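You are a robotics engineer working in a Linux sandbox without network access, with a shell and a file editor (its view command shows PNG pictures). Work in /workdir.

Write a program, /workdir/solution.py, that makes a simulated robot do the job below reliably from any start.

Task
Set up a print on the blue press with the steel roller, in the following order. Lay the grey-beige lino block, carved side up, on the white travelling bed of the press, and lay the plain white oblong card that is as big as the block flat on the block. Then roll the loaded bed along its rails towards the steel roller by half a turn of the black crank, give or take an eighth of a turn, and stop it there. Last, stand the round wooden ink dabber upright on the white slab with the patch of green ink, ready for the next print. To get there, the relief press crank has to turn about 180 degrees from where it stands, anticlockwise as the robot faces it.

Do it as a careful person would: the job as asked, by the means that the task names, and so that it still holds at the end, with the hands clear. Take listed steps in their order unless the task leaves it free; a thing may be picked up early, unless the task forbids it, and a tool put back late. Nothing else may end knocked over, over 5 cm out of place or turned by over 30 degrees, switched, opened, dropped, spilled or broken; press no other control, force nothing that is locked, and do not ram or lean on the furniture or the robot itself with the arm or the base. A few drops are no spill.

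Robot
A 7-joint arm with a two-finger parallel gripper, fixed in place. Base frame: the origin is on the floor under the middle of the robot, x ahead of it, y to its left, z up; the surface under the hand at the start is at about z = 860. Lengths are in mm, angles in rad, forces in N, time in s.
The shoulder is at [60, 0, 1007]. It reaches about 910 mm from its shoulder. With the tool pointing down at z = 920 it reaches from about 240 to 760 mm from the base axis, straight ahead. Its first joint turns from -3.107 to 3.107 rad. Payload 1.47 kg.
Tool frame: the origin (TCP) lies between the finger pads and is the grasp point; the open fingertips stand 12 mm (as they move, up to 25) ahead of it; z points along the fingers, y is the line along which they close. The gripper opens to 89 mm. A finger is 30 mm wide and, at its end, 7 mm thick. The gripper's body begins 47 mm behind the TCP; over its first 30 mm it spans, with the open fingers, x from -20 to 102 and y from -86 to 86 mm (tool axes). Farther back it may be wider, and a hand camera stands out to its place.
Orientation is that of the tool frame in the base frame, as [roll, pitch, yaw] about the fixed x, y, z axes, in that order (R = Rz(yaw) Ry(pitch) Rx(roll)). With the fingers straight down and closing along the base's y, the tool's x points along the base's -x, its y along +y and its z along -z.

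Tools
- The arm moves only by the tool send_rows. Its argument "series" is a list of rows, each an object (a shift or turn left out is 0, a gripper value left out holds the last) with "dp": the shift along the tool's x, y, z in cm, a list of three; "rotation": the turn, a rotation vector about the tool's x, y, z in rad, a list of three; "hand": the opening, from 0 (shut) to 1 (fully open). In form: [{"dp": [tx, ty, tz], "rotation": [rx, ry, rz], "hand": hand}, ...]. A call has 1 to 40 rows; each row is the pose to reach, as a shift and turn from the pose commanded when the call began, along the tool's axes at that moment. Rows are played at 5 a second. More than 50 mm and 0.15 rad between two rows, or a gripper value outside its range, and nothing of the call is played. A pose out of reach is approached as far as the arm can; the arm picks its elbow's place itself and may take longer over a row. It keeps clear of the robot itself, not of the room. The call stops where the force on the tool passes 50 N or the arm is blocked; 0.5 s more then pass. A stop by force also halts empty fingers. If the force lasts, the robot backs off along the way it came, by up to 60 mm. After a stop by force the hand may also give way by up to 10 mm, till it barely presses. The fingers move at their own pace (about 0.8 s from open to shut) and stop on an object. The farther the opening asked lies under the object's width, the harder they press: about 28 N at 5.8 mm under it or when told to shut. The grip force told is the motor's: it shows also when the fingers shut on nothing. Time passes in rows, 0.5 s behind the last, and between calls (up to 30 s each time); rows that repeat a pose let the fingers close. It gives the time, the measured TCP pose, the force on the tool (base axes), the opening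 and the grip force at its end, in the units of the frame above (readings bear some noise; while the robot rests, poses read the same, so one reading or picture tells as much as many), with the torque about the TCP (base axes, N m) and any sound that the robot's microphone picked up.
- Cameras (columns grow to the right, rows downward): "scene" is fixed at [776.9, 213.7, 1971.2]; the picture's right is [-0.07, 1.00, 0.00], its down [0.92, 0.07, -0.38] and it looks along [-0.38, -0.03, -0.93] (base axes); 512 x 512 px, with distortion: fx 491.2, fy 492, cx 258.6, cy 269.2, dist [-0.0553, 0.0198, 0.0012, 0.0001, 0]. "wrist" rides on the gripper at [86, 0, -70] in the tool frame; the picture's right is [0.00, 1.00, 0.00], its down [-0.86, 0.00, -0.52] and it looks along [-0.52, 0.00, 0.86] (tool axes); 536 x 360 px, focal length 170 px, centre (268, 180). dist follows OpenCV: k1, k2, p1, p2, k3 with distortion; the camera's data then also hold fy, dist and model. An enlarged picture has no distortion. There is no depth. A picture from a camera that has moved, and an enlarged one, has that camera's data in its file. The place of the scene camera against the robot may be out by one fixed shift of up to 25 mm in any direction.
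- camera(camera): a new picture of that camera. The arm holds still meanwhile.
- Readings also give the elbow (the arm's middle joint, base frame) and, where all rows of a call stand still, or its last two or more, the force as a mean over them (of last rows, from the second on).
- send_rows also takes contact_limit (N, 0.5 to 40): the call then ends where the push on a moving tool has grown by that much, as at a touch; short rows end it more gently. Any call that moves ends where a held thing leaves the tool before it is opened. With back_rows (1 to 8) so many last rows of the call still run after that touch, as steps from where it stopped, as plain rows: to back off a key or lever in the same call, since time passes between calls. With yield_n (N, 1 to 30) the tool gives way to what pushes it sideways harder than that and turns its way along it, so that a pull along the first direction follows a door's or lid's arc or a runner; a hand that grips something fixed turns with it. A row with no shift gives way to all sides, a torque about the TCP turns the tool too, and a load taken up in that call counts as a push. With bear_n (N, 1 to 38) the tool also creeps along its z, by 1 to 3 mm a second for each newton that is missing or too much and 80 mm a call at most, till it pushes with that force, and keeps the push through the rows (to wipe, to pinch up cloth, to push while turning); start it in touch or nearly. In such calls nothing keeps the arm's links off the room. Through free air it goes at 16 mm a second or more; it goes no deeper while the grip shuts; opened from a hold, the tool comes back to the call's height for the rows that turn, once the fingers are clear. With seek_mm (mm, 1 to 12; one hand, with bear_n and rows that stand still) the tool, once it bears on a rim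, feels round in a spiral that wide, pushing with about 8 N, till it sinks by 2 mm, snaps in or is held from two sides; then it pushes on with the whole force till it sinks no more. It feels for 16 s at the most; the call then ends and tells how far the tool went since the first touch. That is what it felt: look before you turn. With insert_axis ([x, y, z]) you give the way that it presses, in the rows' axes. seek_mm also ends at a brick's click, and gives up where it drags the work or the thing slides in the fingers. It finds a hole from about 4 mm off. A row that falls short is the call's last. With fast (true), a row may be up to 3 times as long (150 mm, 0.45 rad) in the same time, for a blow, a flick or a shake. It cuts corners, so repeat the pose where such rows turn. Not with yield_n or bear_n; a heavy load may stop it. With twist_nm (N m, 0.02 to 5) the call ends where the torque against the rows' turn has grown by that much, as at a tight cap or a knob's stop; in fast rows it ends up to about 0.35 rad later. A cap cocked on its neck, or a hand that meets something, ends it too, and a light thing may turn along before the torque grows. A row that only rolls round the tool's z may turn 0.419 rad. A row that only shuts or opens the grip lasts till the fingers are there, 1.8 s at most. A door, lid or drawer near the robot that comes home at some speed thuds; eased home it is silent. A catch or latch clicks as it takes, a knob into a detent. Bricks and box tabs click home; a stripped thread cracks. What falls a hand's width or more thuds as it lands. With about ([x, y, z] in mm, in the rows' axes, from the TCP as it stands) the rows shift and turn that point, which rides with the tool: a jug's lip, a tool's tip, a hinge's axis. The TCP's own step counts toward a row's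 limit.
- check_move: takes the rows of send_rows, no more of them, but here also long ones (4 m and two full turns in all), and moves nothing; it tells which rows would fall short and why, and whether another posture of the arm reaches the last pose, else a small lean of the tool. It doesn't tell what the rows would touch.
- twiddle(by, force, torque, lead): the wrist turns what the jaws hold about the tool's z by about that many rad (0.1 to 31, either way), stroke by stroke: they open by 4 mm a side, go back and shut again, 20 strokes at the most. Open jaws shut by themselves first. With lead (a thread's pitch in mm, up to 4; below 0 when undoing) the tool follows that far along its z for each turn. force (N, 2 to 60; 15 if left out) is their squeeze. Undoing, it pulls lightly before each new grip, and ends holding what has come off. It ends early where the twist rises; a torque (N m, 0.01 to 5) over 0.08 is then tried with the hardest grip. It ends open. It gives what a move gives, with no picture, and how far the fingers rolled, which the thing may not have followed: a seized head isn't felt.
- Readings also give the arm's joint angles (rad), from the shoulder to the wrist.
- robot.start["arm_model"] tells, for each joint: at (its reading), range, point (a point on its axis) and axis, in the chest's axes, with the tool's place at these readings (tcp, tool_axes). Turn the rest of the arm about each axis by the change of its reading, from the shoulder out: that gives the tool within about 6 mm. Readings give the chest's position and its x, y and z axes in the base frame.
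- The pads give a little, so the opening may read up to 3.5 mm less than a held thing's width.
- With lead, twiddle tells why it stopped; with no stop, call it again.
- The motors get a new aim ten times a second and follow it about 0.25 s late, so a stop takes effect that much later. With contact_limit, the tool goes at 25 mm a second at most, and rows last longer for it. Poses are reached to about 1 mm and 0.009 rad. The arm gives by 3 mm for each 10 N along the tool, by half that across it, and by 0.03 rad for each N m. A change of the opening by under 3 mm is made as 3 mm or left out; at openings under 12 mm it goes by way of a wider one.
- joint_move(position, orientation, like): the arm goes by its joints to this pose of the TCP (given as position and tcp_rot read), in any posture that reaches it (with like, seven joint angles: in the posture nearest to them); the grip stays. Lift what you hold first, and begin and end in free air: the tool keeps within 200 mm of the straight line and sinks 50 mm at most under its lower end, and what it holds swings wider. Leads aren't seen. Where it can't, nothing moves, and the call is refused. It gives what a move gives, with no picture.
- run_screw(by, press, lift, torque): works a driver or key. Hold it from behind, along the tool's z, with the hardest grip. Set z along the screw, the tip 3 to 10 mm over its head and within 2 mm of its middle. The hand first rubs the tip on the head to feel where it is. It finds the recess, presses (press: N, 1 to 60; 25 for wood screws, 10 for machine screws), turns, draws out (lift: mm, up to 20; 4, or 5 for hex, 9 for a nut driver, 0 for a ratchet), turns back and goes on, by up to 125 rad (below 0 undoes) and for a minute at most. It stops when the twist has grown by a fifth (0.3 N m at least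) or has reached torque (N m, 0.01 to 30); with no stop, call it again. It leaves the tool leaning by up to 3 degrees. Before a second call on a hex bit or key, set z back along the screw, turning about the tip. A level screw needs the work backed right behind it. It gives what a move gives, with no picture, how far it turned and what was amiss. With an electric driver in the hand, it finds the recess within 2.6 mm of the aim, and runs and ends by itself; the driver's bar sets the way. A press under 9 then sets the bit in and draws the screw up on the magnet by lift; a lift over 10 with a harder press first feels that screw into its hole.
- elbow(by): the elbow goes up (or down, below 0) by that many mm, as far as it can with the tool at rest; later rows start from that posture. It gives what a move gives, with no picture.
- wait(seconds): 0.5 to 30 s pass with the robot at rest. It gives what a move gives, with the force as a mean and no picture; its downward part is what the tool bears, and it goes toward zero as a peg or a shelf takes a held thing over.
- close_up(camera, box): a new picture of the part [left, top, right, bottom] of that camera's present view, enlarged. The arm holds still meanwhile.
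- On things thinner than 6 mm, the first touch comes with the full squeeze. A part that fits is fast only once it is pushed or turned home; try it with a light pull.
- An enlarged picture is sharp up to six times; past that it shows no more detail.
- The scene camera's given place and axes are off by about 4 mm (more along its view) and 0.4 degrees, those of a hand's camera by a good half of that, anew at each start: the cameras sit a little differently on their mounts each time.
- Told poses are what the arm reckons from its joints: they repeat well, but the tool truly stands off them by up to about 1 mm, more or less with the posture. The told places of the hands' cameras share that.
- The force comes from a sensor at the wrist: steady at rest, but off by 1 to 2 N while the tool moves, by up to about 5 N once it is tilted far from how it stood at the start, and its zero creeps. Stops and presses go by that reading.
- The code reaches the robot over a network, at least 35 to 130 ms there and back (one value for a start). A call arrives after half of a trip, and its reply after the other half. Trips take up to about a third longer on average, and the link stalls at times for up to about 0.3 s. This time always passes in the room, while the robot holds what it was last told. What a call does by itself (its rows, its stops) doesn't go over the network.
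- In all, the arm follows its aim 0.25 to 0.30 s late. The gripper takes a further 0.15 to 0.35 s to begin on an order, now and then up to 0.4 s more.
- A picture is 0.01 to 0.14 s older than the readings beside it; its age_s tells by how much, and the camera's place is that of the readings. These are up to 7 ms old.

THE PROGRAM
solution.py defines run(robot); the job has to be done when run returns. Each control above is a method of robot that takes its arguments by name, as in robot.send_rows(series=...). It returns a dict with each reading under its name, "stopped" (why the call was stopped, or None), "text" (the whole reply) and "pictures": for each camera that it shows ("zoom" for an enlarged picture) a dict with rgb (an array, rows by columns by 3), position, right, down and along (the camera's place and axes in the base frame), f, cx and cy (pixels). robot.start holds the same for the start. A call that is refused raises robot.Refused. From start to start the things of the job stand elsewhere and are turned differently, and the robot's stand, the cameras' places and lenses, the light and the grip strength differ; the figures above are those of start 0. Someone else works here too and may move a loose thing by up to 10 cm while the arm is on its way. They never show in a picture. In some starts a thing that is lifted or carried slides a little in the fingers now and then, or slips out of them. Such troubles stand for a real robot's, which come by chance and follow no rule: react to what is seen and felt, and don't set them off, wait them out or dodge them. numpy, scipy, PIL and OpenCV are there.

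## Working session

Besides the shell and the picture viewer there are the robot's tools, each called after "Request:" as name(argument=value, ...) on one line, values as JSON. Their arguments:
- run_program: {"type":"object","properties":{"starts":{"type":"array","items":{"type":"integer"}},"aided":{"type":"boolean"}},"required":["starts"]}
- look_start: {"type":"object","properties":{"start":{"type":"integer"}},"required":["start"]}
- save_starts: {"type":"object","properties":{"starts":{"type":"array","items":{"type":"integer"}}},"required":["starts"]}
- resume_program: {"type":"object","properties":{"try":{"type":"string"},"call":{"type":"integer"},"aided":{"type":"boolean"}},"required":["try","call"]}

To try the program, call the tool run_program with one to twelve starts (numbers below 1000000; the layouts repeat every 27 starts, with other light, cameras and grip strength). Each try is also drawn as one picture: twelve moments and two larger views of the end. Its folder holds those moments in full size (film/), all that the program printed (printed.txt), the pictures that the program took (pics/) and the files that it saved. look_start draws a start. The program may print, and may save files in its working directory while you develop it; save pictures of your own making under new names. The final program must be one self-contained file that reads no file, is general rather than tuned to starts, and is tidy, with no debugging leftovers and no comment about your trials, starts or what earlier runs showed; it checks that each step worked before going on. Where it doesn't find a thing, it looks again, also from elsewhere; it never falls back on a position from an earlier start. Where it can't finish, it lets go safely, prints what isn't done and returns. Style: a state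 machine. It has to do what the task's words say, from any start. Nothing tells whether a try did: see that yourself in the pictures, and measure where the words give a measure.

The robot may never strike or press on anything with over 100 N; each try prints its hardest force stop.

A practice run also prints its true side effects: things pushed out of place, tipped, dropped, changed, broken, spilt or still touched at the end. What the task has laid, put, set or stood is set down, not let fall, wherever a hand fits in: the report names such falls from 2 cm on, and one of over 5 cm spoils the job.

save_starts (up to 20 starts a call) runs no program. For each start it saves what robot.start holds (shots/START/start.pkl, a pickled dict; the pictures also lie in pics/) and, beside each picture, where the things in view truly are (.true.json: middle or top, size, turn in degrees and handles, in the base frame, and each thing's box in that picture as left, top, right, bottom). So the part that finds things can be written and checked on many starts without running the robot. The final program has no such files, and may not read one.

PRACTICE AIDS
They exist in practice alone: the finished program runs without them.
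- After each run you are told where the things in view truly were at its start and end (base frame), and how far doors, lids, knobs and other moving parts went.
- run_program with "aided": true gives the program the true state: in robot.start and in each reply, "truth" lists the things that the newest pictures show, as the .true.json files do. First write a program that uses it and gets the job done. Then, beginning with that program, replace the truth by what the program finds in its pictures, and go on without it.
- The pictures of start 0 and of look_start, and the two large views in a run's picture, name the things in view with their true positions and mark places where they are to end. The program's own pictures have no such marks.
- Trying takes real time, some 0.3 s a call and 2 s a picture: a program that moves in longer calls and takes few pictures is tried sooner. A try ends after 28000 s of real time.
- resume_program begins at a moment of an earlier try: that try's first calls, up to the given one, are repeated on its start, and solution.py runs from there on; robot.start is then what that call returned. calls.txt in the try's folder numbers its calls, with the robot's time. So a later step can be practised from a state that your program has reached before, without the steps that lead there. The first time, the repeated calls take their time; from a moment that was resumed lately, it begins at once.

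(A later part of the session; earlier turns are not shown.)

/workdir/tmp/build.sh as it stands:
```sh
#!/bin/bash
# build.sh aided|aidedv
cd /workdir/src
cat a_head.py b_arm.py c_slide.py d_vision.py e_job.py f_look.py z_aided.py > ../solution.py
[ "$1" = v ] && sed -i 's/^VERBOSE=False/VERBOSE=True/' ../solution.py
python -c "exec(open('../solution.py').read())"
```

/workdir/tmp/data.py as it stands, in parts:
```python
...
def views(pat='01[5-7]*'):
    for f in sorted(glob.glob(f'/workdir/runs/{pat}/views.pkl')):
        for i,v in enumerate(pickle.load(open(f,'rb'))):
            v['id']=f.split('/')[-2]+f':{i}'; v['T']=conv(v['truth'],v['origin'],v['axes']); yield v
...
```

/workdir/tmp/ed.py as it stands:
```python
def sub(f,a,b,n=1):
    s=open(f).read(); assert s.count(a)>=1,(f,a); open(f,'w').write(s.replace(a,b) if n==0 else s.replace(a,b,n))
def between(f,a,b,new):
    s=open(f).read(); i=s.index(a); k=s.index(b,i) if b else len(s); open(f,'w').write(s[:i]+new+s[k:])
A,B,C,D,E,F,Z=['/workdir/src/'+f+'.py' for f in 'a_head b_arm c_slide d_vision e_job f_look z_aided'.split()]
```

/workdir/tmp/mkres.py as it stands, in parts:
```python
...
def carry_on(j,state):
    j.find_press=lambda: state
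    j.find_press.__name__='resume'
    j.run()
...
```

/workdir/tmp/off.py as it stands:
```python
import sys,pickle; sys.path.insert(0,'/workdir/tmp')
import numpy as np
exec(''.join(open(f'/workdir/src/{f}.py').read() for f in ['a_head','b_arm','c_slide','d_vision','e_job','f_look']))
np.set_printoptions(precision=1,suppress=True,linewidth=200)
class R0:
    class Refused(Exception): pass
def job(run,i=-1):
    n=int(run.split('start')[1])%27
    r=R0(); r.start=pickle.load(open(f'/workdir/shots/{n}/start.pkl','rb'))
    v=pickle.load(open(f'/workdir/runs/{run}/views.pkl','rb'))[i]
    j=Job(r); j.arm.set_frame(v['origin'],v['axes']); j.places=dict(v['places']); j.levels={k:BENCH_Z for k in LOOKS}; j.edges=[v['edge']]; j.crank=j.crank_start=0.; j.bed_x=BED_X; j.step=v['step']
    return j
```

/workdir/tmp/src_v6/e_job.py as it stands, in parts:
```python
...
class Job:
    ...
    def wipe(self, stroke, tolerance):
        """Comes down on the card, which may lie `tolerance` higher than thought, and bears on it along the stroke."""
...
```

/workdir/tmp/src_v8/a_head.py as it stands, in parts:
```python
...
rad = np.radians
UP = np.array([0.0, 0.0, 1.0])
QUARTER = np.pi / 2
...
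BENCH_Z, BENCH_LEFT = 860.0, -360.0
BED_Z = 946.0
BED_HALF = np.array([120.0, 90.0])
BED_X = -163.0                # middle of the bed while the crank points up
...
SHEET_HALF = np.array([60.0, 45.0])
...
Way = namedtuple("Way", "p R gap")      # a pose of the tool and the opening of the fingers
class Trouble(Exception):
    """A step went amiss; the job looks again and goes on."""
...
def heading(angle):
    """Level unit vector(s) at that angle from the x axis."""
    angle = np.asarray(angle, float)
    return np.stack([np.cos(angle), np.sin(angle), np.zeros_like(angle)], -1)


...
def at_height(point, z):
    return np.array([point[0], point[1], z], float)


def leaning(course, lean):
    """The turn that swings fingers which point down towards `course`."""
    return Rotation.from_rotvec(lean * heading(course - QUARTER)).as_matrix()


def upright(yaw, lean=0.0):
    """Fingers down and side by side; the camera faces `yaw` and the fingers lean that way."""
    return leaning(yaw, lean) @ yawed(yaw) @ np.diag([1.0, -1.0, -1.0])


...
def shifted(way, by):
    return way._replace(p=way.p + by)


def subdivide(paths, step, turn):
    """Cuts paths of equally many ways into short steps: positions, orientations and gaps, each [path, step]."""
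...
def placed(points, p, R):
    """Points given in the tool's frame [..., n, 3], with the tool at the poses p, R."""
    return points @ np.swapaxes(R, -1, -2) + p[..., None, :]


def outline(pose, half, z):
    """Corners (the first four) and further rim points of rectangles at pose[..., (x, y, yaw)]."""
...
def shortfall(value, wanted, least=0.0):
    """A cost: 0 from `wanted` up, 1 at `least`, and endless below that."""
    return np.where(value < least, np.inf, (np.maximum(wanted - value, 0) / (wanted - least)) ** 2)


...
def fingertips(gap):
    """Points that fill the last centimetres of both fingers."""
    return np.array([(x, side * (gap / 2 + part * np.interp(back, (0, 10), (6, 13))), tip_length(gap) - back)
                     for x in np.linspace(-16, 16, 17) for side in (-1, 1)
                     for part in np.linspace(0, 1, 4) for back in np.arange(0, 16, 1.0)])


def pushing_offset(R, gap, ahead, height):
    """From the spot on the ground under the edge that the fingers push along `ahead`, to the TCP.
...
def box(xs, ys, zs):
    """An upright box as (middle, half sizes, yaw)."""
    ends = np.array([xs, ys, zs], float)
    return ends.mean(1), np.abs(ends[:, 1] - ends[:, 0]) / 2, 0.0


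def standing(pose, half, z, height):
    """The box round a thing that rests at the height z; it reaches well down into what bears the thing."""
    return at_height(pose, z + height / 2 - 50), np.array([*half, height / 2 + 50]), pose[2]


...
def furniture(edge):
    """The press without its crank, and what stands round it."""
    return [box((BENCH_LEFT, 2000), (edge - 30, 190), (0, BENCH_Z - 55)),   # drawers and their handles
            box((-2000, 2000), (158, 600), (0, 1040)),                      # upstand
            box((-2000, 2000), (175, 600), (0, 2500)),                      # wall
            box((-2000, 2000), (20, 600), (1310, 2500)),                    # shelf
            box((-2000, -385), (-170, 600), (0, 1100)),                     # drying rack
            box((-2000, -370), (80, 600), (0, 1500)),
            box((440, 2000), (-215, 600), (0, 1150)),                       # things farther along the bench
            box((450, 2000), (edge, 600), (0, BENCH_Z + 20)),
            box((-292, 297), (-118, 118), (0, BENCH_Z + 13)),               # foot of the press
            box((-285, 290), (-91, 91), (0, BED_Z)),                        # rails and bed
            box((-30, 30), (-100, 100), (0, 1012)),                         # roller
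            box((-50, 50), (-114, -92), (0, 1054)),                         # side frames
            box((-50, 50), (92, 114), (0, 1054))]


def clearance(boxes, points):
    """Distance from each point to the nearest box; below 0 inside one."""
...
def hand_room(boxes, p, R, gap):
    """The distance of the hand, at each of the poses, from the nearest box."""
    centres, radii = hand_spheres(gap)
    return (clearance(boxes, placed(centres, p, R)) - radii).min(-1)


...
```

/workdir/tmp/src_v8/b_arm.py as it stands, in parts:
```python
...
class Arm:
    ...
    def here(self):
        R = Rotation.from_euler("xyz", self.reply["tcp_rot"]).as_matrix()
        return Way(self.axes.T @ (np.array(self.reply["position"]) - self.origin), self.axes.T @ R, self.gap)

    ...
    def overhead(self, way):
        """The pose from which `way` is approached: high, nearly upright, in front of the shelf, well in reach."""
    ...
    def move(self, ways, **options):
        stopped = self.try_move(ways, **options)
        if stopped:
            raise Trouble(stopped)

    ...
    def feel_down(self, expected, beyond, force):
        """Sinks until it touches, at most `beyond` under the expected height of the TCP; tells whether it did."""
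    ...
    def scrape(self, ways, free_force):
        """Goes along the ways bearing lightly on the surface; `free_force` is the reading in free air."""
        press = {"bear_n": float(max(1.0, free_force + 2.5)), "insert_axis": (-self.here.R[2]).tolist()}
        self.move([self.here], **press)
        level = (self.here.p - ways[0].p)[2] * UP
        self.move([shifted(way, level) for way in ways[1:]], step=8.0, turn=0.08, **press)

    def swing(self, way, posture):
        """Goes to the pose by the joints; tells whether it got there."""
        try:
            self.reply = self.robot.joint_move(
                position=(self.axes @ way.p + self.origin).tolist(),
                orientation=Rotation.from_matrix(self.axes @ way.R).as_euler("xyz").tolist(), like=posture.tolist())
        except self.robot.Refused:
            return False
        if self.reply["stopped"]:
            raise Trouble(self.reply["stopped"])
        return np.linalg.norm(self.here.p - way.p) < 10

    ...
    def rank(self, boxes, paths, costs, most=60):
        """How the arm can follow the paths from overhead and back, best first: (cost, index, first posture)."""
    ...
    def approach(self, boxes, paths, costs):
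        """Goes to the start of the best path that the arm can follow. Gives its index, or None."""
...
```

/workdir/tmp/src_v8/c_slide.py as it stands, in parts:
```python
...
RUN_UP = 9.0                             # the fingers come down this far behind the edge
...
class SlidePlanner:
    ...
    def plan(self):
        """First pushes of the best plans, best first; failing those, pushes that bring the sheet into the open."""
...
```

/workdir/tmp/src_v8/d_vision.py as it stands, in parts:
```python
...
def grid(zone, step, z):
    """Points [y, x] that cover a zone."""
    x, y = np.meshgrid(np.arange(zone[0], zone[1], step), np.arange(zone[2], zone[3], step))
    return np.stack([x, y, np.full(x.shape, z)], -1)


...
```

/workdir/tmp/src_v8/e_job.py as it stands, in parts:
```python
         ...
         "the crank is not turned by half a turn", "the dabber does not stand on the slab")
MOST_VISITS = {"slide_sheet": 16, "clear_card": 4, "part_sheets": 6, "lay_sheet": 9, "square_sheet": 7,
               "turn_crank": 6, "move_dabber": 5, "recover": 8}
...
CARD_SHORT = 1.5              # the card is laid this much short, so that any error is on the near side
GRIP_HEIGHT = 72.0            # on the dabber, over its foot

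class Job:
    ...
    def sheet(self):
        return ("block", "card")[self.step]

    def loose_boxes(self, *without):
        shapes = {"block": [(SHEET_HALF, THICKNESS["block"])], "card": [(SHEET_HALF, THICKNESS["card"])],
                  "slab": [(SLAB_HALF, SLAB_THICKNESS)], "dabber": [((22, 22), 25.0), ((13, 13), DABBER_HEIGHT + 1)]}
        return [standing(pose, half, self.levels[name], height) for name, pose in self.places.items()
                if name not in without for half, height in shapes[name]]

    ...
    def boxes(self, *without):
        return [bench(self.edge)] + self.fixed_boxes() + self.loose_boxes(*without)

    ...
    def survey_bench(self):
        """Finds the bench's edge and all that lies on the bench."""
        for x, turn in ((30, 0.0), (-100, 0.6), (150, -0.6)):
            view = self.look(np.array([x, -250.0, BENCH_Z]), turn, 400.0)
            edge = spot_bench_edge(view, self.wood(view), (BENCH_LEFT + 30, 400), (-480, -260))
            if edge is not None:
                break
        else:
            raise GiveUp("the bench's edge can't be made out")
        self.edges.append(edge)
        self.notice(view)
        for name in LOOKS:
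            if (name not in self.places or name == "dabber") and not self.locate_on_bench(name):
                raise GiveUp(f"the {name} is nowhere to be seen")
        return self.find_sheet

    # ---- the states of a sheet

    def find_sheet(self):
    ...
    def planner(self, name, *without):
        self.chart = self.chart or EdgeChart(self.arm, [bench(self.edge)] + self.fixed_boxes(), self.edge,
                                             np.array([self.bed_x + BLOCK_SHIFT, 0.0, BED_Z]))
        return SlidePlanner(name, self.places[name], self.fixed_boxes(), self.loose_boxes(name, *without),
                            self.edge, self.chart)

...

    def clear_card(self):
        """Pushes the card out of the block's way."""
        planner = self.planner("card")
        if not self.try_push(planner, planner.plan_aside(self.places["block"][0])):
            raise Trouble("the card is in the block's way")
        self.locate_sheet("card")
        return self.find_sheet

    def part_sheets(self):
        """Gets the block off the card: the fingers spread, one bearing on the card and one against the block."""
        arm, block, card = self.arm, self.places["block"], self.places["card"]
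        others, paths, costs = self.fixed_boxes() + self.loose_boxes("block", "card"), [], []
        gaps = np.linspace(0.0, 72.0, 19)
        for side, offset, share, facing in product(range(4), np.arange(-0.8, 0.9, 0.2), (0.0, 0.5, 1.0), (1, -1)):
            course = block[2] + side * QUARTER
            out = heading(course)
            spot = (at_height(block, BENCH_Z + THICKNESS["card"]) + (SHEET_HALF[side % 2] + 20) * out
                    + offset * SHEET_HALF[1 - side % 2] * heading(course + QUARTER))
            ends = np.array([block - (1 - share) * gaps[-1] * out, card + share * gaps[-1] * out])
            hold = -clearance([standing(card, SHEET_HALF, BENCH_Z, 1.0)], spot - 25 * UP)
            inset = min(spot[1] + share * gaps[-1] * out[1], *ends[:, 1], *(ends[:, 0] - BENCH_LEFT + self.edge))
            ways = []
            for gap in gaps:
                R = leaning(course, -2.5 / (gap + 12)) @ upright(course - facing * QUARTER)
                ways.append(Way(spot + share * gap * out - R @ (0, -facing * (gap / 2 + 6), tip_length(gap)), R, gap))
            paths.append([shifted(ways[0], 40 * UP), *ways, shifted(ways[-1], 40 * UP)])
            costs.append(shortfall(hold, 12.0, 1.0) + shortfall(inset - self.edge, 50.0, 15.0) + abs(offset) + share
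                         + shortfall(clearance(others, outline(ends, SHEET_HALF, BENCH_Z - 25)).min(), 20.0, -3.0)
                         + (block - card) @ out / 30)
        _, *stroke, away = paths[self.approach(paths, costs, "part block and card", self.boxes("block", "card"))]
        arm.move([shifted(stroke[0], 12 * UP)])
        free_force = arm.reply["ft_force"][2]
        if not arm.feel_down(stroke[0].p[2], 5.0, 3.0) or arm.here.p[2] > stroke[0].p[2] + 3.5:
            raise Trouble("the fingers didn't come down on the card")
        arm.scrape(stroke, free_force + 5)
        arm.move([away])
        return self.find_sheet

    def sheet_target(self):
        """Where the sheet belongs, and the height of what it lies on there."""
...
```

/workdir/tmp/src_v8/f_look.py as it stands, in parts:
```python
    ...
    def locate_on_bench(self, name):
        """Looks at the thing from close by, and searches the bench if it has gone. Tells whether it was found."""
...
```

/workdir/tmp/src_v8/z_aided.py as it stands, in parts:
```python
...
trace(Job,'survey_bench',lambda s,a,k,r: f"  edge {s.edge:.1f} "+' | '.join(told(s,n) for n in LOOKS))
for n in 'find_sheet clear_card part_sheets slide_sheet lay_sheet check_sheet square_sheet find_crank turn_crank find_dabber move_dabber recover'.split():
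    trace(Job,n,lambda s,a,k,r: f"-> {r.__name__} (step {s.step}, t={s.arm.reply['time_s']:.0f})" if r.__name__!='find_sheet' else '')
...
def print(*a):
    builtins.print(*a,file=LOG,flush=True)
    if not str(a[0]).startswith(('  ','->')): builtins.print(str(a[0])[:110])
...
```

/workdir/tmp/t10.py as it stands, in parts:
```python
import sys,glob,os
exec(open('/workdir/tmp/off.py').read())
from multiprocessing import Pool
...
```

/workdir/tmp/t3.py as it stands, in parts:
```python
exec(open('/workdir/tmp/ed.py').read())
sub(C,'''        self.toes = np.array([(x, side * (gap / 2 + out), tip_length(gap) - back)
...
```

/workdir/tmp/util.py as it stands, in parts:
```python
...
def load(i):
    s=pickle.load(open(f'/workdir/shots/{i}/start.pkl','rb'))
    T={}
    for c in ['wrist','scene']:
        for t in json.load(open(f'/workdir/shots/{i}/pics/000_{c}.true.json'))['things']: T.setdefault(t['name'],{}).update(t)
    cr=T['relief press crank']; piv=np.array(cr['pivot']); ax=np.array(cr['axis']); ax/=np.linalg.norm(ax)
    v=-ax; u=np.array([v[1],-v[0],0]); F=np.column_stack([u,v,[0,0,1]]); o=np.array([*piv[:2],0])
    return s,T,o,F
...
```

View /workdir/tmp/m.png

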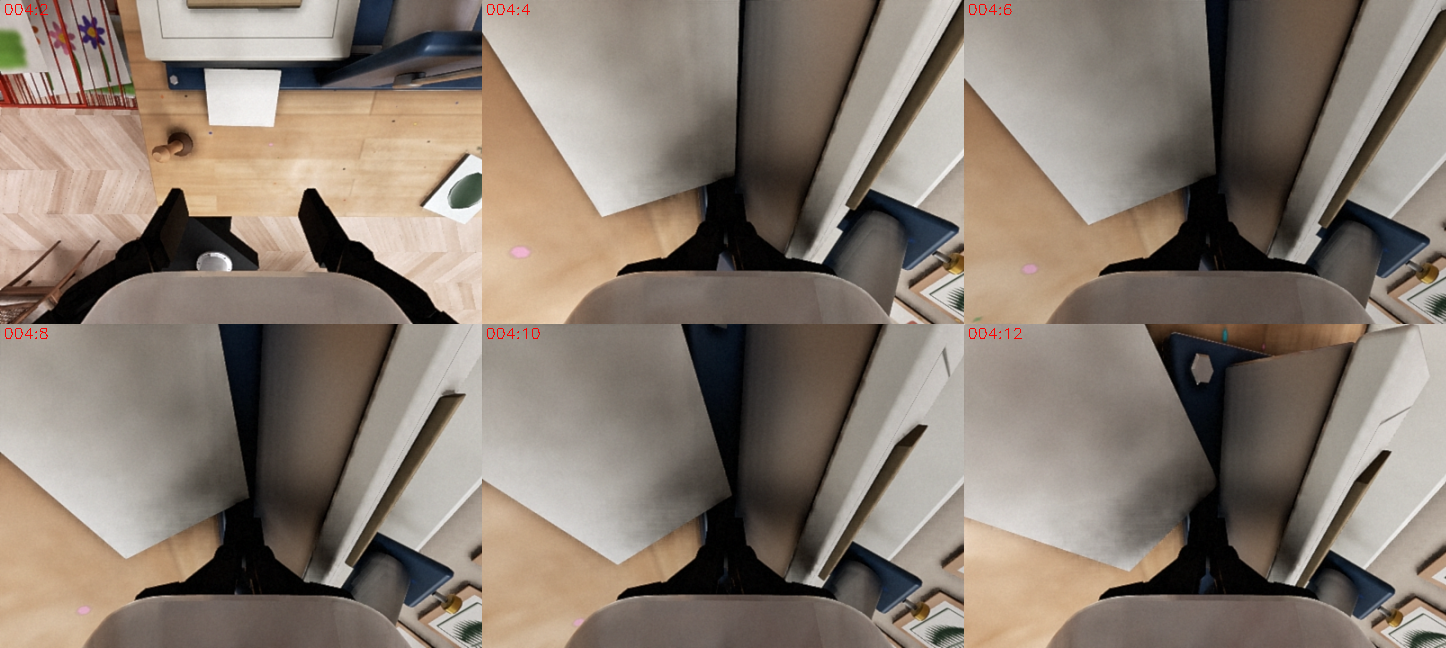

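```bash
cd /workdir; python - <<'E'
exec(open('tmp/ed.py').read())
sub(A,'''BED_Z = 946.0
''','''FOOT_Z, BED_Z = 873.0, 946.0
''')
sub(A,"(0, BENCH_Z + 13)),               # foot","(0, FOOT_Z)),                     # foot")
sub(B,'''    def swing(self, way, posture):''','''    def wipe(self, ways, extra_force=0.0):
        """Comes down on the surface under the first of the ways, and scrapes along them."""
        self.move([shifted(ways[0], 12 * UP)])
        free_force = self.reply["ft_force"][2]
        if not self.feel_down(ways[0].p[2], 5.0, 3.0) or self.here.p[2] > ways[0].p[2] + 3.5:
            raise Trouble("the fingers didn't come down where they should")
        self.scrape(ways, free_force + extra_force)

    def swing(self, way, posture):''')
between(E,'''        arm.move([shifted(stroke[0], 12 * UP)])
        free_force = arm.reply["ft_force"][2]
        if not arm.feel_down(stroke''','''        arm.move([away])
        return self.find_sheet

    def sheet_target''','''        arm.wipe(stroke, extra_force=5.0)
''')
sub(E,'''            return self.find_sheet
        if self.sheet == "block" and self.planner("block", "card").plan():''','''            return self.find_sheet
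        if len(self.span_on_foot()):
            return self.pry_sheet
        if self.sheet == "block" and self.planner("block", "card").plan():''')
sub(E,'''    def clear_card(self):''','''    def span_on_foot(self):
        """The places along the front rail where a fingertip on the press's foot would meet the sheet."""
        line = grid((-330, 330, PRY_Y, PRY_Y + 1), 1.0, BENCH_Z)[0]
        return line[clearance([standing(self.places[self.sheet], SHEET_HALF, BENCH_Z, 20.0)], line) < 4]

    def pry_sheet(self):
        """Turns a sheet off the press's foot: a fingertip runs along the rail and pushes its far corner."""
        name, span, paths, costs = self.sheet, self.span_on_foot(), [], []
        for sense, length in product((1, -1), (40.0, 65.0, 95.0, 130.0)):
            course, ahead = QUARTER - sense * QUARTER, np.array([sense, 0.0, 0.0])
            sweep = self.places[name] + np.outer(np.linspace(0, length, 8), PRY_DRIFT * (sense, 1, sense))
            room = clearance(self.loose_boxes(name), outline(sweep, SHEET_HALF, BENCH_Z - 25)).min(1)
            cost = (shortfall(room.min(), 30.0, min(room[0] - 2, 15.0)) - length / 30
                    + shortfall(sweep[-1, 0] - BENCH_LEFT, 130.0, 70.0))
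            for lean, facing in product(rad([30, 38, 46]), (0, np.pi)):
                R = leaning(QUARTER, lean) @ leaning(course, -rad(12)) @ upright(course + facing)
                touch = Way(at_height(span[::sense][0], FOOT_Z) + pushing_offset(R, 0.0, ahead, 4.0), R, 0.0)
                stroke = [shifted(touch, along * ahead) for along in (-RUN_UP, length)]
                paths.append([shifted(stroke[0], (0, -30, 45)), *stroke, shifted(stroke[-1], (-5 * sense, -30, 45))])
                costs.append(cost + lean)
        _, *stroke, away = paths[self.approach(paths, costs, f"pry the {name} off the press", self.boxes(name))]
        self.arm.wipe(stroke)
        self.arm.move([away], slack=15.0)
        return self.find_sheet

    def clear_card(self):''')
sub(E,'"clear_card": 4, ','"pry_sheet": 4, "clear_card": 4, ')
sub(E,'''GRIP_HEIGHT = 72.0 ''','''PRY_Y = -102.0                # a fingertip fits on the press's foot here, in front of the rail
PRY_DRIFT = np.array([0.72, -0.2, -0.0045])      # how a sheet's pose changes for each mm that it is pried along x
GRIP_HEIGHT = 72.0 ''')
sub(Z,"'find_sheet clear_card","'find_sheet pry_sheet clear_card")
E
cat > tmp/p9.py <<'E'
def go(j):
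    j.visits[0,'find_sheet']+=1; j.levels['block']=BED_Z; j.step=1
    j.locate_on_bench('dabber')
    j.find_crank=lambda: None
    carry_on(j,j.find_sheet)
E
python tmp/mkres.py 060_start5004 tmp/p9.py 24
```

```text
(no output)
```

Request:
resume_program(try="060_start5004", call=141, aided=true)

```text
start 5004: the program ran to its end; ended at 300 s after 45 calls; force stops 0; side effects: none; picture: runs/065_start5004/film.png
truly, at the start (base frame, mm): lino block middle [624.0, 0.0, 863.0], turned 5.0 degrees; relief press bed top top [613.0, 405.0, 946.0], turned -45.0 degrees; printing card middle [431.0, 177.0, 860.0], turned -44.0 degrees; relief press crank middle [722.0, 284.0, 984.0], turned to 0.0 degrees (shut 0.0, open 667.0); ink dabber middle [380.0, 344.0, 907.0], turned -47.0 degrees; ink slab middle [724.0, -143.0, 864.0], turned -157.0 degrees
truly, at the end (base frame, mm): lino block middle [610.0, 408.0, 949.0], turned -45.0 degrees; relief press bed top top [613.0, 405.0, 946.0], turned -45.0 degrees; printing card middle [516.0, 316.0, 871.0], turned -46.0 degrees; relief press crank middle [722.0, 284.0, 984.0], turned to 0.0 degrees (shut 0.0, open 667.0); ink dabber middle [380.0, 344.0, 907.0], turned -47.0 degrees; ink slab middle [724.0, -143.0, 864.0], turned -157.0 degrees; relief press bed middle [613.0, 405.0, 940.0], slid to 0.0 (shut 0.0, open 326.0); lino drawer middle [552.0, 273.0, 711.0], slid to 0.0 (shut 0.0, open 416.0); ink pot middle [711.0, 486.0, 1447.0], turned -27.0 degrees
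truly, parts that move: relief press crank turns from 0 (shut) to 667 (open) degrees: 0 at the start, 0 to 0 on the way, 0 at the end; relief press bed slides from 0 (shut) to 326 (open) mm: 0 at the start, 0 to 0 on the way, 0 at the end; lino drawer slides from 0 (shut) to 416 (open) mm: 0 at the start, 0 to 0 on the way, 0 at the end; tenth drying rack leaf turns from 0 (shut) to 40 (open) degrees: -0 at the start, -0 to -0 on the way, -0 at the end; ninth drying rack leaf turns from 0 (shut) to 40 (open) degrees: -0 at the start, -0 to -0 on the way, -0 at the end
pry_sheet: no way for the arm to pry the card off the press
pry_sheet: no way for the arm to pry the card off the press
pry_sheet: no way for the arm to pry the card off the press
pry_sheet: no way for the arm to pry the card off the press
Not finished (too many tries): the card is not laid on the block; the crank is not turned by half a turn; the
```

```bash
cd /workdir; cut -c1-160 $(ls -d runs/*5004 | tail -1)/log.txt
```

```text
  bench True dabber [-284.  -208.3    0. ] z860 err [ 1.7 -2.2  0. ] z860 t0 edge -378.0 up True
  bench True card [-169.5 -129.1   -1.2] z860 err [ 0.2  0.7 -0.2] z860 t13 edge -377.8 up True
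-> slide_sheet (step 1, t=264)
-> pry_sheet (step 1, t=270)
   approach None/48 q [ 0.6 -0.1  0.1  1.7 -0.1  1.3  0.4]
pry_sheet: no way for the arm to pry the card off the press
   grip 89 88.8 0.0
  bench True card [-169.2 -128.9   -1.4] z860 err [ 0.4  1.  -0.3] z860 t13 edge -377.5 up True
-> slide_sheet (step 1, t=275)
-> pry_sheet (step 1, t=278)
   approach None/48 q [ 0.5 -0.1  0.   1.8  0.1  1.3 -0.2]
pry_sheet: no way for the arm to pry the card off the press
   grip 89 88.8 0.1
  bench True card [-169.2 -128.7   -1.2] z860 err [ 0.5  1.2 -0.2] z860 t13 edge -377.2 up True
-> slide_sheet (step 1, t=282)
-> pry_sheet (step 1, t=285)
   approach None/48 q [ 0.5 -0.1  0.   1.8  0.1  1.3 -0.2]
pry_sheet: no way for the arm to pry the card off the press
   grip 89 88.8 0.1
  bench True card [-169.5 -129.    -1.2] z860 err [ 0.1  0.8 -0.1] z860 t13 edge -377.1 up True
-> slide_sheet (step 1, t=289)
-> pry_sheet (step 1, t=292)
   approach None/48 q [ 0.5 -0.1  0.   1.7  0.1  1.3 -0.2]
pry_sheet: no way for the arm to pry the card off the press
   grip 89 88.8 0.0
  bench True card [-169.3 -128.8   -1.2] z860 err [ 0.4  1.  -0.2] z860 t13 edge -377.1 up True
-> slide_sheet (step 1, t=296)
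-> pry_sheet (step 1, t=299)
   grip 89 88.8 0.0
Not finished (too many tries): the card is not laid on the block; the crank is not turned by half a turn; the dabber does not stand on the slab.
```

```bash
cd /workdir; cat > tmp/t11.py <<'E'
exec(open('/workdir/tmp/off.py').read())
j=job('065_start5004',-1); j.step=1; j.levels['block']=BED_Z
print(j.places, j.span_on_foot()[[0,-1]])
def app(paths,costs,purpose,boxes):
    arm=j.arm
    P=[[arm.overhead(p[0]),*p,arm.overhead(p[-1])] for p in paths]
    p,R,g=subdivide(P,20.,.2)
    r={k:c for c,k,_ in arm.rank(boxes,paths,costs)[::-1]}
    for k in range(len(paths)):
        rooms=np.array([hand_room([b],p[k],R[k],g[k]) for b in boxes])
        b,s=np.unravel_index(rooms.argmin(),rooms.shape)
        print(k,np.round(costs[k],1),'room',rooms.min().round(1),'box',b,boxes[b][0],'at',p[k,s],r.get(k))
    raise SystemExit
j.approach=app; j.pry_sheet()
E
python tmp/t11.py
```

```text
Traceback (most recent call last):
  File "/workdir/tmp/t11.py", line 3, in <module>
    print(j.places, j.span_on_foot()[[0,-1]])
                    ~~~~~~~~~~~~~~^^
  File "<string>", line 1425, in span_on_foot
KeyError: 'card'
```

```bash
cd /workdir; sed -i "s/^print(j.places/j.places['card']=np.array([-169.3,-129,-.02]); print(j.places/" tmp/t11.py; python tmp/t11.py
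```

```text
{'slab': array([ 301.4, -308.4,    1.2]), 'block': array([-166.1,   -0.2,    0. ]), 'dabber': array([-284. , -208.2,    0. ]), 'card': array([-169.3, -129. ,   -0. ])} [[-232. -102.  860.]
 [-105. -102.  860.]]
0 -0.8 room -3.6 box 10 [  2.5   0.  473. ] at [-253.  -102.7  899.5] None
1 -0.8 room -3.6 box 10 [  2.5   0.  473. ] at [-253.  -102.7  899.5] None
2 -0.7 room -2.8 box 10 [  2.5   0.  473. ] at [-253.5 -103.6  898.1] None
3 -0.7 room -2.8 box 10 [  2.5   0.  473. ] at [-253.5 -103.6  898.1] None
4 -0.5 room -3.7 box 19 [-284.  -208.2  858. ] at [-254.1 -104.1  896.2] None
5 -0.5 room -3.0 box 19 [-284.  -208.2  858. ] at [-226.1 -104.1  896.2] None
6 -1.6 room -3.6 box 10 [  2.5   0.  473. ] at [-253.  -102.7  899.5] None
7 -1.6 room -3.6 box 10 [  2.5   0.  473. ] at [-253.  -102.7  899.5] None
8 -1.5 room -2.8 box 10 [  2.5   0.  473. ] at [-253.5 -103.6  898.1] None
9 -1.5 room -2.8 box 10 [  2.5   0.  473. ] at [-253.5 -103.6  898.1] None
10 -1.4 room -3.7 box 19 [-284.  -208.2  858. ] at [-254.1 -104.1  896.2] None
11 -1.4 room -3.0 box 19 [-284.  -208.2  858. ] at [-222.4 -104.1  896.2] None
12 -2.6 room -9.1 box 12 [   0. -103.  527.] at [-149.  -102.7  899.5] None
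13 -2.6 room -3.6 box 10 [  2.5   0.  473. ] at [-253.  -102.7  899.5] None
14 -2.5 room -2.8 box 10 [  2.5   0.  473. ] at [-253.5 -103.6  898.1] None
15 -2.5 room -2.8 box 10 [  2.5   0.  473. ] at [-253.5 -103.6  898.1] None
16 -2.4 room -3.7 box 19 [-284.  -208.2  858. ] at [-254.1 -104.1  896.2] None
17 -2.4 room -3.0 box 19 [-284.  -208.2  858. ] at [-224.4 -104.1  896.2] None
18 -3.8 room -21.6 box 14 [   0.  -144.5 1065. ] at [-119.  -148.3  997.8] None
19 -3.8 room -3.6 box 10 [  2.5   0.  473. ] at [-253.  -102.7  899.5] None
20 -3.7 room -18.3 box 14 [   0.  -144.5 1065. ] at [-119.5 -149.   996.8] None
21 -3.7 room -2.8 box 10 [  2.5   0.  473. ] at [-253.5 -103.6  898.1] None
22 -3.5 room -12.5 box 14 [   0.  -144.5 1065. ] at [-120.1 -149.3  995.4] None
23 -3.5 room -3.0 box 19 [-284.  -208.2  858. ] at [-214.4 -104.1  896.2] None
24 inf room -3.6 box 10 [  2.5   0.  473. ] at [ -84.  -102.7  899.5] None
25 inf room -16.9 box 14 [   0.  -144.5 1065. ] at [ -84.  -137.9  962.3] None
26 inf room -2.8 box 10 [  2.5   0.  473. ] at [ -83.5 -103.6  898.1] None
27 inf room -5.4 box 14 [   0.  -144.5 1065. ] at [ -83.5 -143.9  978.9] None
28 inf room -2.3 box 10 [  2.5   0.  473. ] at [ -82.9 -104.1  896.2] None
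29 inf room -2.3 box 10 [  2.5   0.  473. ] at [ -82.9 -104.1  896.2] None
30 inf room -3.6 box 10 [  2.5   0.  473. ] at [ -84.  -102.7  899.5] None
31 inf room -16.9 box 14 [   0.  -144.5 1065. ] at [ -84.  -137.9  962.3] None
32 inf room -2.8 box 10 [  2.5   0.  473. ] at [ -83.5 -103.6  898.1] None
33 inf room -5.4 box 14 [   0.  -144.5 1065. ] at [ -83.5 -143.9  978.9] None
34 inf room -2.3 box 10 [  2.5   0.  473. ] at [ -82.9 -104.1  896.2] None
35 inf room -2.3 box 10 [  2.5   0.  473. ] at [ -82.9 -104.1  896.2] None
36 inf room -3.6 box 10 [  2.5   0.  473. ] at [ -84.  -102.7  899.5] None
37 inf room -16.9 box 14 [   0.  -144.5 1065. ] at [ -84.  -137.9  962.3] None
38 inf room -2.8 box 10 [  2.5   0.  473. ] at [ -83.5 -103.6  898.1] None
39 inf room -5.4 box 14 [   0.  -144.5 1065. ] at [ -83.5 -143.9  978.9] None
40 inf room -2.3 box 10 [  2.5   0.  473. ] at [ -82.9 -104.1  896.2] None
41 inf room -2.3 box 10 [  2.5   0.  473. ] at [ -82.9 -104.1  896.2] None
42 inf room -3.6 box 10 [  2.5   0.  473. ] at [ -84.  -102.7  899.5] None
43 inf room -16.9 box 14 [   0.  -144.5 1065. ] at [ -84.  -137.9  962.3] None
44 inf room -3.9 box 19 [-284.  -208.2  858. ] at [-222.5 -103.6  898.1] None
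45 inf room -5.4 box 14 [   0.  -144.5 1065. ] at [ -83.5 -143.9  978.9] None
46 inf room -9.7 box 19 [-284.  -208.2  858. ] at [-221.9 -104.1  896.2] None
47 inf room -9.7 box 19 [-284.  -208.2  858. ] at [-221.9 -104.1  896.2] None
```

```bash
cd /workdir; python - <<'E'
exec(open('tmp/ed.py').read())
sub(A,'''            box((-285, 290), (-91, 91), (0, BED_Z)),                        # rails and bed
''','''            box((-285, 290), (-86, 86), (0, BED_Z)),                        # rails
            box((-285, 290), (-91, 91), (BED_Z - 18, BED_Z)),               # the bed, wherever it stands
''')
sub(E,"PRY_Y = -102.0 ","PRY_Y = -104.0 ")
E
python tmp/t11.py | head -26; python tmp/mkres.py 060_start5004 tmp/p9.py 24
```

```text
{'slab': array([ 301.4, -308.4,    1.2]), 'block': array([-166.1,   -0.2,    0. ]), 'dabber': array([-284. , -208.2,    0. ]), 'card': array([-169.3, -129. ,   -0. ])} [[-232. -104.  860.]
 [-105. -104.  860.]]
0 -0.8 room -2.9 box 11 [  2.5   0.  937. ] at [-253.  -104.7  899.5] None
1 -0.8 room -2.9 box 11 [  2.5   0.  937. ] at [-253.  -104.7  899.5] None
2 -0.7 room 0.9 box 11 [  2.5   0.  937. ] at [-253.5 -105.6  898.1] None
3 -0.7 room 0.9 box 11 [  2.5   0.  937. ] at [-253.5 -105.6  898.1] None
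4 -0.5 room -5.0 box 20 [-284.  -208.2  858. ] at [-254.1 -106.1  896.2] None
5 -0.5 room -4.9 box 20 [-284.  -208.2  858. ] at [-226.1 -106.1  896.2] None
6 -1.6 room -2.9 box 11 [  2.5   0.  937. ] at [-253.  -104.7  899.5] None
7 -1.6 room -2.9 box 11 [  2.5   0.  937. ] at [-253.  -104.7  899.5] None
8 -1.5 room 0.9 box 11 [  2.5   0.  937. ] at [-253.5 -105.6  898.1] None
9 -1.5 room 0.9 box 11 [  2.5   0.  937. ] at [-253.5 -105.6  898.1] None
10 -1.4 room -5.0 box 20 [-284.  -208.2  858. ] at [-254.1 -106.1  896.2] None
11 -1.4 room -4.9 box 20 [-284.  -208.2  858. ] at [-222.4 -106.1  896.2] None
12 -2.6 room -7.1 box 13 [   0. -103.  527.] at [-149.  -104.7  899.5] None
13 -2.6 room -2.9 box 11 [  2.5   0.  937. ] at [-253.  -104.7  899.5] None
14 -2.5 room 0.6 box 13 [   0. -103.  527.] at [-149.5 -105.6  898.1] None
15 -2.5 room 0.9 box 11 [  2.5   0.  937. ] at [-253.5 -105.6  898.1] None
16 -2.4 room -5.0 box 20 [-284.  -208.2  858. ] at [-254.1 -106.1  896.2] None
17 -2.4 room -4.9 box 20 [-284.  -208.2  858. ] at [-224.4 -106.1  896.2] None
18 -3.8 room -21.6 box 15 [   0.  -144.5 1065. ] at [-119.  -149.8  997.8] None
19 -3.8 room -2.9 box 11 [  2.5   0.  937. ] at [-253.  -104.7  899.5] None
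20 -3.7 room -17.5 box 15 [   0.  -144.5 1065. ] at [-119.5 -150.4  996.8] None
21 -3.7 room 0.9 box 11 [  2.5   0.  937. ] at [-253.5 -105.6  898.1] None
22 -3.5 room -11.4 box 15 [   0.  -144.5 1065. ] at [-120.1 -150.8  995.4] None
23 -3.5 room -4.9 box 20 [-284.  -208.2  858. ] at [-214.4 -106.1  896.2] None
```

Request:
resume_program(try="060_start5004", call=141, aided=true)

```text
start 5004: the program ran to its end; ended at 300 s after 45 calls; force stops 0; side effects: none; picture: runs/066_start5004/film.png
truly, at the start (base frame, mm): lino block middle [624.0, 0.0, 863.0], turned 5.0 degrees; relief press bed top top [613.0, 405.0, 946.0], turned -45.0 degrees; printing card middle [431.0, 177.0, 860.0], turned -44.0 degrees; relief press crank middle [722.0, 284.0, 984.0], turned to 0.0 degrees (shut 0.0, open 667.0); ink dabber middle [380.0, 344.0, 907.0], turned -47.0 degrees; ink slab middle [724.0, -143.0, 864.0], turned -157.0 degrees
truly, at the end (base frame, mm): lino block middle [610.0, 408.0, 949.0], turned -45.0 degrees; relief press bed top top [613.0, 405.0, 946.0], turned -45.0 degrees; printing card middle [516.0, 316.0, 871.0], turned -46.0 degrees; relief press crank middle [722.0, 284.0, 984.0], turned to 0.0 degrees (shut 0.0, open 667.0); ink dabber middle [380.0, 344.0, 907.0], turned -47.0 degrees; ink slab middle [724.0, -143.0, 864.0], turned -157.0 degrees; relief press bed middle [613.0, 405.0, 940.0], slid to 0.0 (shut 0.0, open 326.0); lino drawer middle [552.0, 273.0, 711.0], slid to 0.0 (shut 0.0, open 416.0); ink pot middle [711.0, 486.0, 1447.0], turned -27.0 degrees
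truly, parts that move: relief press crank turns from 0 (shut) to 667 (open) degrees: 0 at the start, 0 to 0 on the way, 0 at the end; relief press bed slides from 0 (shut) to 326 (open) mm: 0 at the start, 0 to 0 on the way, 0 at the end; lino drawer slides from 0 (shut) to 416 (open) mm: 0 at the start, 0 to 0 on the way, 0 at the end; tenth drying rack leaf turns from 0 (shut) to 40 (open) degrees: -0 at the start, -0 to -0 on the way, -0 at the end; ninth drying rack leaf turns from 0 (shut) to 40 (open) degrees: -0 at the start, -0 to -0 on the way, -0 at the end
pry_sheet: no way for the arm to pry the card off the press
pry_sheet: no way for the arm to pry the card off the press
pry_sheet: no way for the arm to pry the card off the press
pry_sheet: no way for the arm to pry the card off the press
Not finished (too many tries): the card is not laid on the block; the crank is not turned by half a turn; the
```

```bash
cd /workdir; cut -c1-160 $(ls -d runs/*5004 | tail -1)/log.txt
```

```text
  bench True dabber [-284.  -208.3    0. ] z860 err [ 1.7 -2.2  0. ] z860 t0 edge -378.2 up True
  bench True card [-169.6 -129.2   -1.2] z860 err [ 0.   0.7 -0.2] z860 t13 edge -378.1 up True
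-> slide_sheet (step 1, t=264)
-> pry_sheet (step 1, t=269)
   approach None/48 q [ 0.6 -0.1  0.1  1.7 -0.1  1.3  0.4]
pry_sheet: no way for the arm to pry the card off the press
   grip 89 88.8 0.1
  bench True card [-169.6 -128.9   -1.1] z860 err [ 0.1  1.  -0.1] z860 t13 edge -377.6 up True
-> slide_sheet (step 1, t=274)
-> pry_sheet (step 1, t=277)
   approach None/48 q [ 0.5 -0.1  0.   1.8  0.1  1.3 -0.2]
pry_sheet: no way for the arm to pry the card off the press
   grip 89 88.8 0.2
  bench True card [-169.5 -129.    -1.1] z860 err [ 0.2  0.8 -0.1] z860 t13 edge -377.1 up True
-> slide_sheet (step 1, t=282)
-> pry_sheet (step 1, t=284)
   approach None/48 q [ 0.5 -0.1  0.   1.8  0.1  1.3 -0.2]
pry_sheet: no way for the arm to pry the card off the press
   grip 89 88.8 0.0
  bench True card [-169.4 -129.1   -1.2] z860 err [ 0.2  0.8 -0.1] z860 t13 edge -377.1 up True
-> slide_sheet (step 1, t=289)
-> pry_sheet (step 1, t=291)
   approach None/48 q [ 0.5 -0.1  0.   1.8  0.1  1.3 -0.2]
pry_sheet: no way for the arm to pry the card off the press
   grip 89 88.8 0.0
  bench True card [-169.6 -129.1   -1.1] z860 err [ 0.1  0.8 -0.1] z860 t13 edge -377.1 up True
-> slide_sheet (step 1, t=296)
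-> pry_sheet (step 1, t=298)
   grip 89 88.8 0.0
Not finished (too many tries): the card is not laid on the block; the crank is not turned by half a turn; the dabber does not stand on the slab.
```

```bash
cd /workdir; cat > tmp/t12.py <<'E'
exec(open('/workdir/tmp/off.py').read())
j=job('065_start5004',-1); B=j.boxes()
for y in (-102,-104):
 for ov in (0,6,12):
  for lean in (30,34,38,42,46):
    R=leaning(QUARTER,rad(lean))@leaning(0.,-rad(ov))@upright(0.)
    p=np.array([-200,y,FOOT_Z])+pushing_offset(R,0.,heading(0.),4.)
    pts=placed(fingertips(0.),p,R); low=pts[pts[:,2].argmin()]
    l=pts[pts[:,2]<FOOT_Z+3]
    print(y,ov,lean,p,'low',low,'span',l[:,1].min().round(1),l[:,1].max().round(1),'far',pts[:,1].max().round(1),'room',[hand_room([B[k]],p,R,0.).round(1) for k in (10,11)])
E
python tmp/t12.py
```

```text
-102 0 30 [-216.  -109.2  897.1] low [-232.  -102.2  873. ] span -107.7 -98.7 far -90.7 room [np.float64(0.6), np.float64(-2.7)]
-102 0 34 [-216.  -108.8  896.5] low [-232.  -100.2  873. ] span -107.0 -96.9 far -90.0 room [np.float64(3.8), np.float64(-0.2)]
-102 0 38 [-216.  -109.9  895.9] low [-232.   -99.6  873. ] span -108.9 -96.4 far -90.1 room [np.float64(8.2), np.float64(3.8)]
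-102 0 42 [-216.  -110.1  895.1] low [-232.   -98.2  873. ] span -110.1 -95.3 far -89.3 room [np.float64(9.8), np.float64(7.3)]
-102 0 46 [-216.  -110.6  894.2] low [-232.   -97.2  873. ] span -110.0 -94.5 far -88.9 room [np.float64(10.4), np.float64(11.3)]
-102 6 30 [-213.8 -105.4  898.4] low [-200.5  -97.7  873. ] span -103.4 -94.2 far -86.2 room [np.float64(-1.1), np.float64(-3.1)]
-102 6 34 [-214.1 -104.4  897.8] low [-200.7  -94.9  873. ] span -101.9 -91.5 far -84.7 room [np.float64(0.9), np.float64(-2.0)]
-102 6 38 [-214.2 -103.9  897.1] low [-200.8  -92.7  873. ] span -102.1 -89.5 far -83.2 room [np.float64(3.0), np.float64(-0.2)]
-102 6 42 [-214.3 -104.3  896.3] low [-200.9  -91.4  873. ] span -103.4 -88.5 far -82.5 room [np.float64(3.5), np.float64(2.6)]
-102 6 46 [-214.5 -103.8  895.3] low [-201.1  -89.4  873. ] span -102.5 -86.6 far -81.0 room [np.float64(3.1), np.float64(5.2)]
-102 12 30 [-212.  -102.7  899.5] low [-201.5  -94.3  873. ] span -100.9 -90.9 far -82.8 room [np.float64(-2.2), np.float64(-2.9)]
-102 12 34 [-212.2 -103.2  898.9] low [-201.7  -93.   873. ] span -100.9 -89.7 far -82.7 room [np.float64(0.2), np.float64(-2.2)]
-102 12 38 [-212.5 -103.6  898.1] low [-201.9  -91.6  873. ] span -100.8 -88.5 far -82.2 room [np.float64(2.2), np.float64(-0.4)]
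-102 12 42 [-212.7 -104.1  897.2] low [-202.1  -90.4  873. ] span -102.5 -87.5 far -81.5 room [np.float64(2.8), np.float64(2.4)]
-102 12 46 [-213.1 -104.1  896.2] low [-202.5  -88.7  873. ] span -101.8 -85.9 far -80.4 room [np.float64(2.7), np.float64(5.1)]
-104 0 30 [-216.  -111.2  897.1] low [-232.  -104.2  873. ] span -109.7 -100.7 far -92.7 room [np.float64(2.2), np.float64(-1.5)]
-104 0 34 [-216.  -110.8  896.5] low [-232.  -102.2  873. ] span -109.0 -98.9 far -92.0 room [np.float64(5.5), np.float64(1.3)]
-104 0 38 [-216.  -111.9  895.9] low [-232.  -101.6  873. ] span -110.9 -98.4 far -92.1 room [np.float64(10.0), np.float64(5.5)]
-104 0 42 [-216.  -112.1  895.1] low [-232.  -100.2  873. ] span -112.1 -97.3 far -91.3 room [np.float64(11.8), np.float64(9.2)]
-104 0 46 [-216.  -112.6  894.2] low [-232.   -99.2  873. ] span -112.0 -96.5 far -90.9 room [np.float64(12.4), np.float64(13.2)]
-104 6 30 [-213.8 -107.4  898.4] low [-200.5  -99.7  873. ] span -105.4 -96.2 far -88.2 room [np.float64(0.1), np.float64(-2.6)]
-104 6 34 [-214.1 -106.4  897.8] low [-200.7  -96.9  873. ] span -103.9 -93.5 far -86.7 room [np.float64(2.3), np.float64(-1.0)]
-104 6 38 [-214.2 -105.9  897.1] low [-200.8  -94.7  873. ] span -104.1 -91.5 far -85.2 room [np.float64(5.0), np.float64(1.1)]
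-104 6 42 [-214.3 -106.3  896.3] low [-200.9  -93.4  873. ] span -105.4 -90.5 far -84.5 room [np.float64(5.5), np.float64(4.3)]
-104 6 46 [-214.5 -105.8  895.3] low [-201.1  -91.4  873. ] span -104.5 -88.6 far -83.0 room [np.float64(5.1), np.float64(7.0)]
-104 12 30 [-212.  -104.7  899.5] low [-201.5  -96.3  873. ] span -102.9 -92.9 far -84.8 room [np.float64(-1.3), np.float64(-2.9)]
-104 12 34 [-212.2 -105.2  898.9] low [-201.7  -95.   873. ] span -102.9 -91.7 far -84.7 room [np.float64(1.5), np.float64(-1.5)]
-104 12 38 [-212.5 -105.6  898.1] low [-201.9  -93.6  873. ] span -102.8 -90.5 far -84.2 room [np.float64(4.2), np.float64(0.9)]
-104 12 42 [-212.7 -106.1  897.2] low [-202.1  -92.4  873. ] span -104.5 -89.5 far -83.5 room [np.float64(4.8), np.float64(4.0)]
-104 12 46 [-213.1 -106.1  896.2] low [-202.5  -90.7  873. ] span -103.8 -87.9 far -82.4 room [np.float64(4.7), np.float64(6.9)]
```

```bash
cd /workdir; python - <<'E'
exec(open('tmp/ed.py').read())
sub(E,"PRY_Y = -104.0 ","PRY_Y = -101.0 ")
sub(E,"pushing_offset(R, 0.0, ahead, 4.0), R, 0.0)","pushing_offset(R, 0.0, ahead, 0.5), R, 0.0)")
sub(E,"rad([30, 38, 46]), (0, np.pi)","rad([33, 37, 41, 46]), (0, np.pi)")
E
python tmp/t11.py | head -34
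```

```text
{'slab': array([ 301.4, -308.4,    1.2]), 'block': array([-166.1,   -0.2,    0. ]), 'dabber': array([-284. , -208.2,    0. ]), 'card': array([-169.3, -129. ,   -0. ])} [[-232. -101.  860.]
 [-105. -101.  860.]]
0 -0.8 room 0.8 box 11 [  2.5   0.  937. ] at [-251.7 -110.2  899. ] None
1 -0.8 room 0.8 box 11 [  2.5   0.  937. ] at [-251.7 -110.2  899. ] None
2 -0.7 room 5.0 box 11 [  2.5   0.  937. ] at [-251.7 -112.   898.3] 2.794526394632717
3 -0.7 room 4.8 box 20 [-284.  -208.2  858. ] at [-223.7 -112.   898.3] 3.8735529377040137
4 -0.6 room 1.1 box 20 [-284.  -208.2  858. ] at [-251.7 -113.7  897.4] None
5 -0.6 room -3.7 box 20 [-284.  -208.2  858. ] at [-223.7 -113.7  897.4] None
6 -0.5 room -8.9 box 20 [-284.  -208.2  858. ] at [-251.8 -115.2  896.2] None
7 -0.5 room -13.5 box 20 [-284.  -208.2  858. ] at [-223.8 -115.2  896.2] None
8 -1.6 room 0.8 box 11 [  2.5   0.  937. ] at [-251.7 -110.2  899. ] None
9 -1.6 room 0.8 box 11 [  2.5   0.  937. ] at [-251.7 -110.2  899. ] None
10 -1.5 room 5.0 box 11 [  2.5   0.  937. ] at [-251.7 -112.   898.3] 1.9936308137237035
11 -1.5 room 4.8 box 20 [-284.  -208.2  858. ] at [-220.  -112.   898.3] 3.1426717257616117
12 -1.5 room 1.1 box 20 [-284.  -208.2  858. ] at [-251.7 -113.7  897.4] None
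13 -1.5 room -3.7 box 20 [-284.  -208.2  858. ] at [-220.  -113.7  897.4] None
14 -1.4 room -8.9 box 20 [-284.  -208.2  858. ] at [-251.8 -115.2  896.2] None
15 -1.4 room -13.5 box 20 [-284.  -208.2  858. ] at [-220.1 -115.2  896.2] None
16 -2.6 room 0.8 box 11 [  2.5   0.  937. ] at [-251.7 -110.2  899. ] None
17 -2.6 room 0.8 box 11 [  2.5   0.  937. ] at [-251.7 -110.2  899. ] None
18 -2.5 room 5.0 box 11 [  2.5   0.  937. ] at [-251.7 -112.   898.3] 2.1970419230444715
19 -2.5 room 4.8 box 20 [-284.  -208.2  858. ] at [-222.  -112.   898.3] 2.25697490497888
20 -2.5 room 1.1 box 20 [-284.  -208.2  858. ] at [-251.7 -113.7  897.4] None
21 -2.5 room -3.7 box 20 [-284.  -208.2  858. ] at [-222.  -113.7  897.4] None
22 -2.4 room -8.9 box 20 [-284.  -208.2  858. ] at [-251.8 -115.2  896.2] None
23 -2.4 room -13.5 box 20 [-284.  -208.2  858. ] at [-222.1 -115.2  896.2] None
24 -3.8 room -19.2 box 15 [   0.  -144.5 1065. ] at [-117.7 -153.8  997.5] None
25 -3.8 room 0.8 box 11 [  2.5   0.  937. ] at [-251.7 -110.2  899. ] None
26 -3.7 room -15.4 box 15 [   0.  -144.5 1065. ] at [-117.7 -155.1  996.9] None
27 -3.7 room 4.8 box 20 [-284.  -208.2  858. ] at [-212.  -112.   898.3] 1.2040411112228677
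28 -3.6 room -11.4 box 15 [   0.  -144.5 1065. ] at [-117.7 -156.3  996.3] None
29 -3.6 room -3.7 box 20 [-284.  -208.2  858. ] at [-212.  -113.7  897.4] None
30 -3.5 room -8.9 box 20 [-284.  -208.2  858. ] at [-251.8 -115.2  896.2] None
31 -3.5 room -13.5 box 20 [-284.  -208.2  858. ] at [-212.1 -115.2  896.2] None
```

```bash
cd /workdir; python - <<'E'
import pickle,numpy as np,glob
for r in sorted(glob.glob('runs/060*')+glob.glob('runs/047*')):
    V=pickle.load(open(r+'/views.pkl','rb')); P=[];last=None
    for i,v in enumerate(V):
        p=v['places'].get('dabber')
        if p is None or v['step']==3 or 'survey_bench' in v['calls']: continue
        if last is None: first=p
        if last is None or np.abs(p-last).max()>.01: P.append(f"{i-1}:{np.hypot(*(p-first)[:2]):.0f}")
        last=p
    print(r[5:],first[:2].round(0),' '.join(P))
E
```

```text
047_start3035 [-166. -202.] 7:0 8:1 14:0 16:2
047_start3036 [-114. -204.] 7:0 8:2 10:11 14:0 16:1 18:8
047_start3037 [-307. -286.] 7:0 8:4 10:3 12:4 14:3 18:2 20:5 22:6 24:5
047_start3038 [-246. -328.] 7:0 8:1 10:0 12:1 16:1 18:1 20:1
047_start3039 [-153. -176.] 7:0 8:3 10:6 16:1 18:2 19:4 21:3
047_start3040 [-251. -140.] 7:0 8:4 14:8
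047_start3041 [-289. -156.] 7:0 8:20 14:3
047_start3042 [-234. -183.] 7:0 8:5 10:4 12:2 18:1 20:2
047_start3043 [-302. -177.] 7:0 8:4 14:1
047_start3044 [-337. -140.] 7:0 14:8
047_start3045 [-331. -107.] 7:0
047_start3046 [-266. -217.] 7:0 8:2 14:1 16:11
060_start5000 [-312. -146.] 7:0 14:7
060_start5001 [-254. -170.] 7:0 8:5 17:1
060_start5002 [-286. -167.] 7:0 14:2
060_start5003 [-265. -334.] 7:0 8:2 10:2 14:2 16:2
060_start5004 [-284. -209.] 7:0 10:11 17:2 19:12 21:11 24:1 25:1 26:2 27:2 28:1 29:1 30:1
060_start5005 [-315. -296.] 7:0 8:3 14:2 16:3 18:5
060_start5006 [-164. -201.] 7:0 8:1 14:1 16:0
060_start5007 [-112. -205.] 7:0 8:0 14:1 16:1 18:6
060_start5008 [-308. -285.] 7:0 8:6 12:10 14:13 18:1 20:12 22:13
060_start5009 [-245. -329.] 7:0 8:4 10:6 12:1 16:1 20:2
060_start5010 [-154. -175.] 7:0 8:1 10:1 12:4 18:1
060_start5011 [-252. -139.] 7:0 14:7
```

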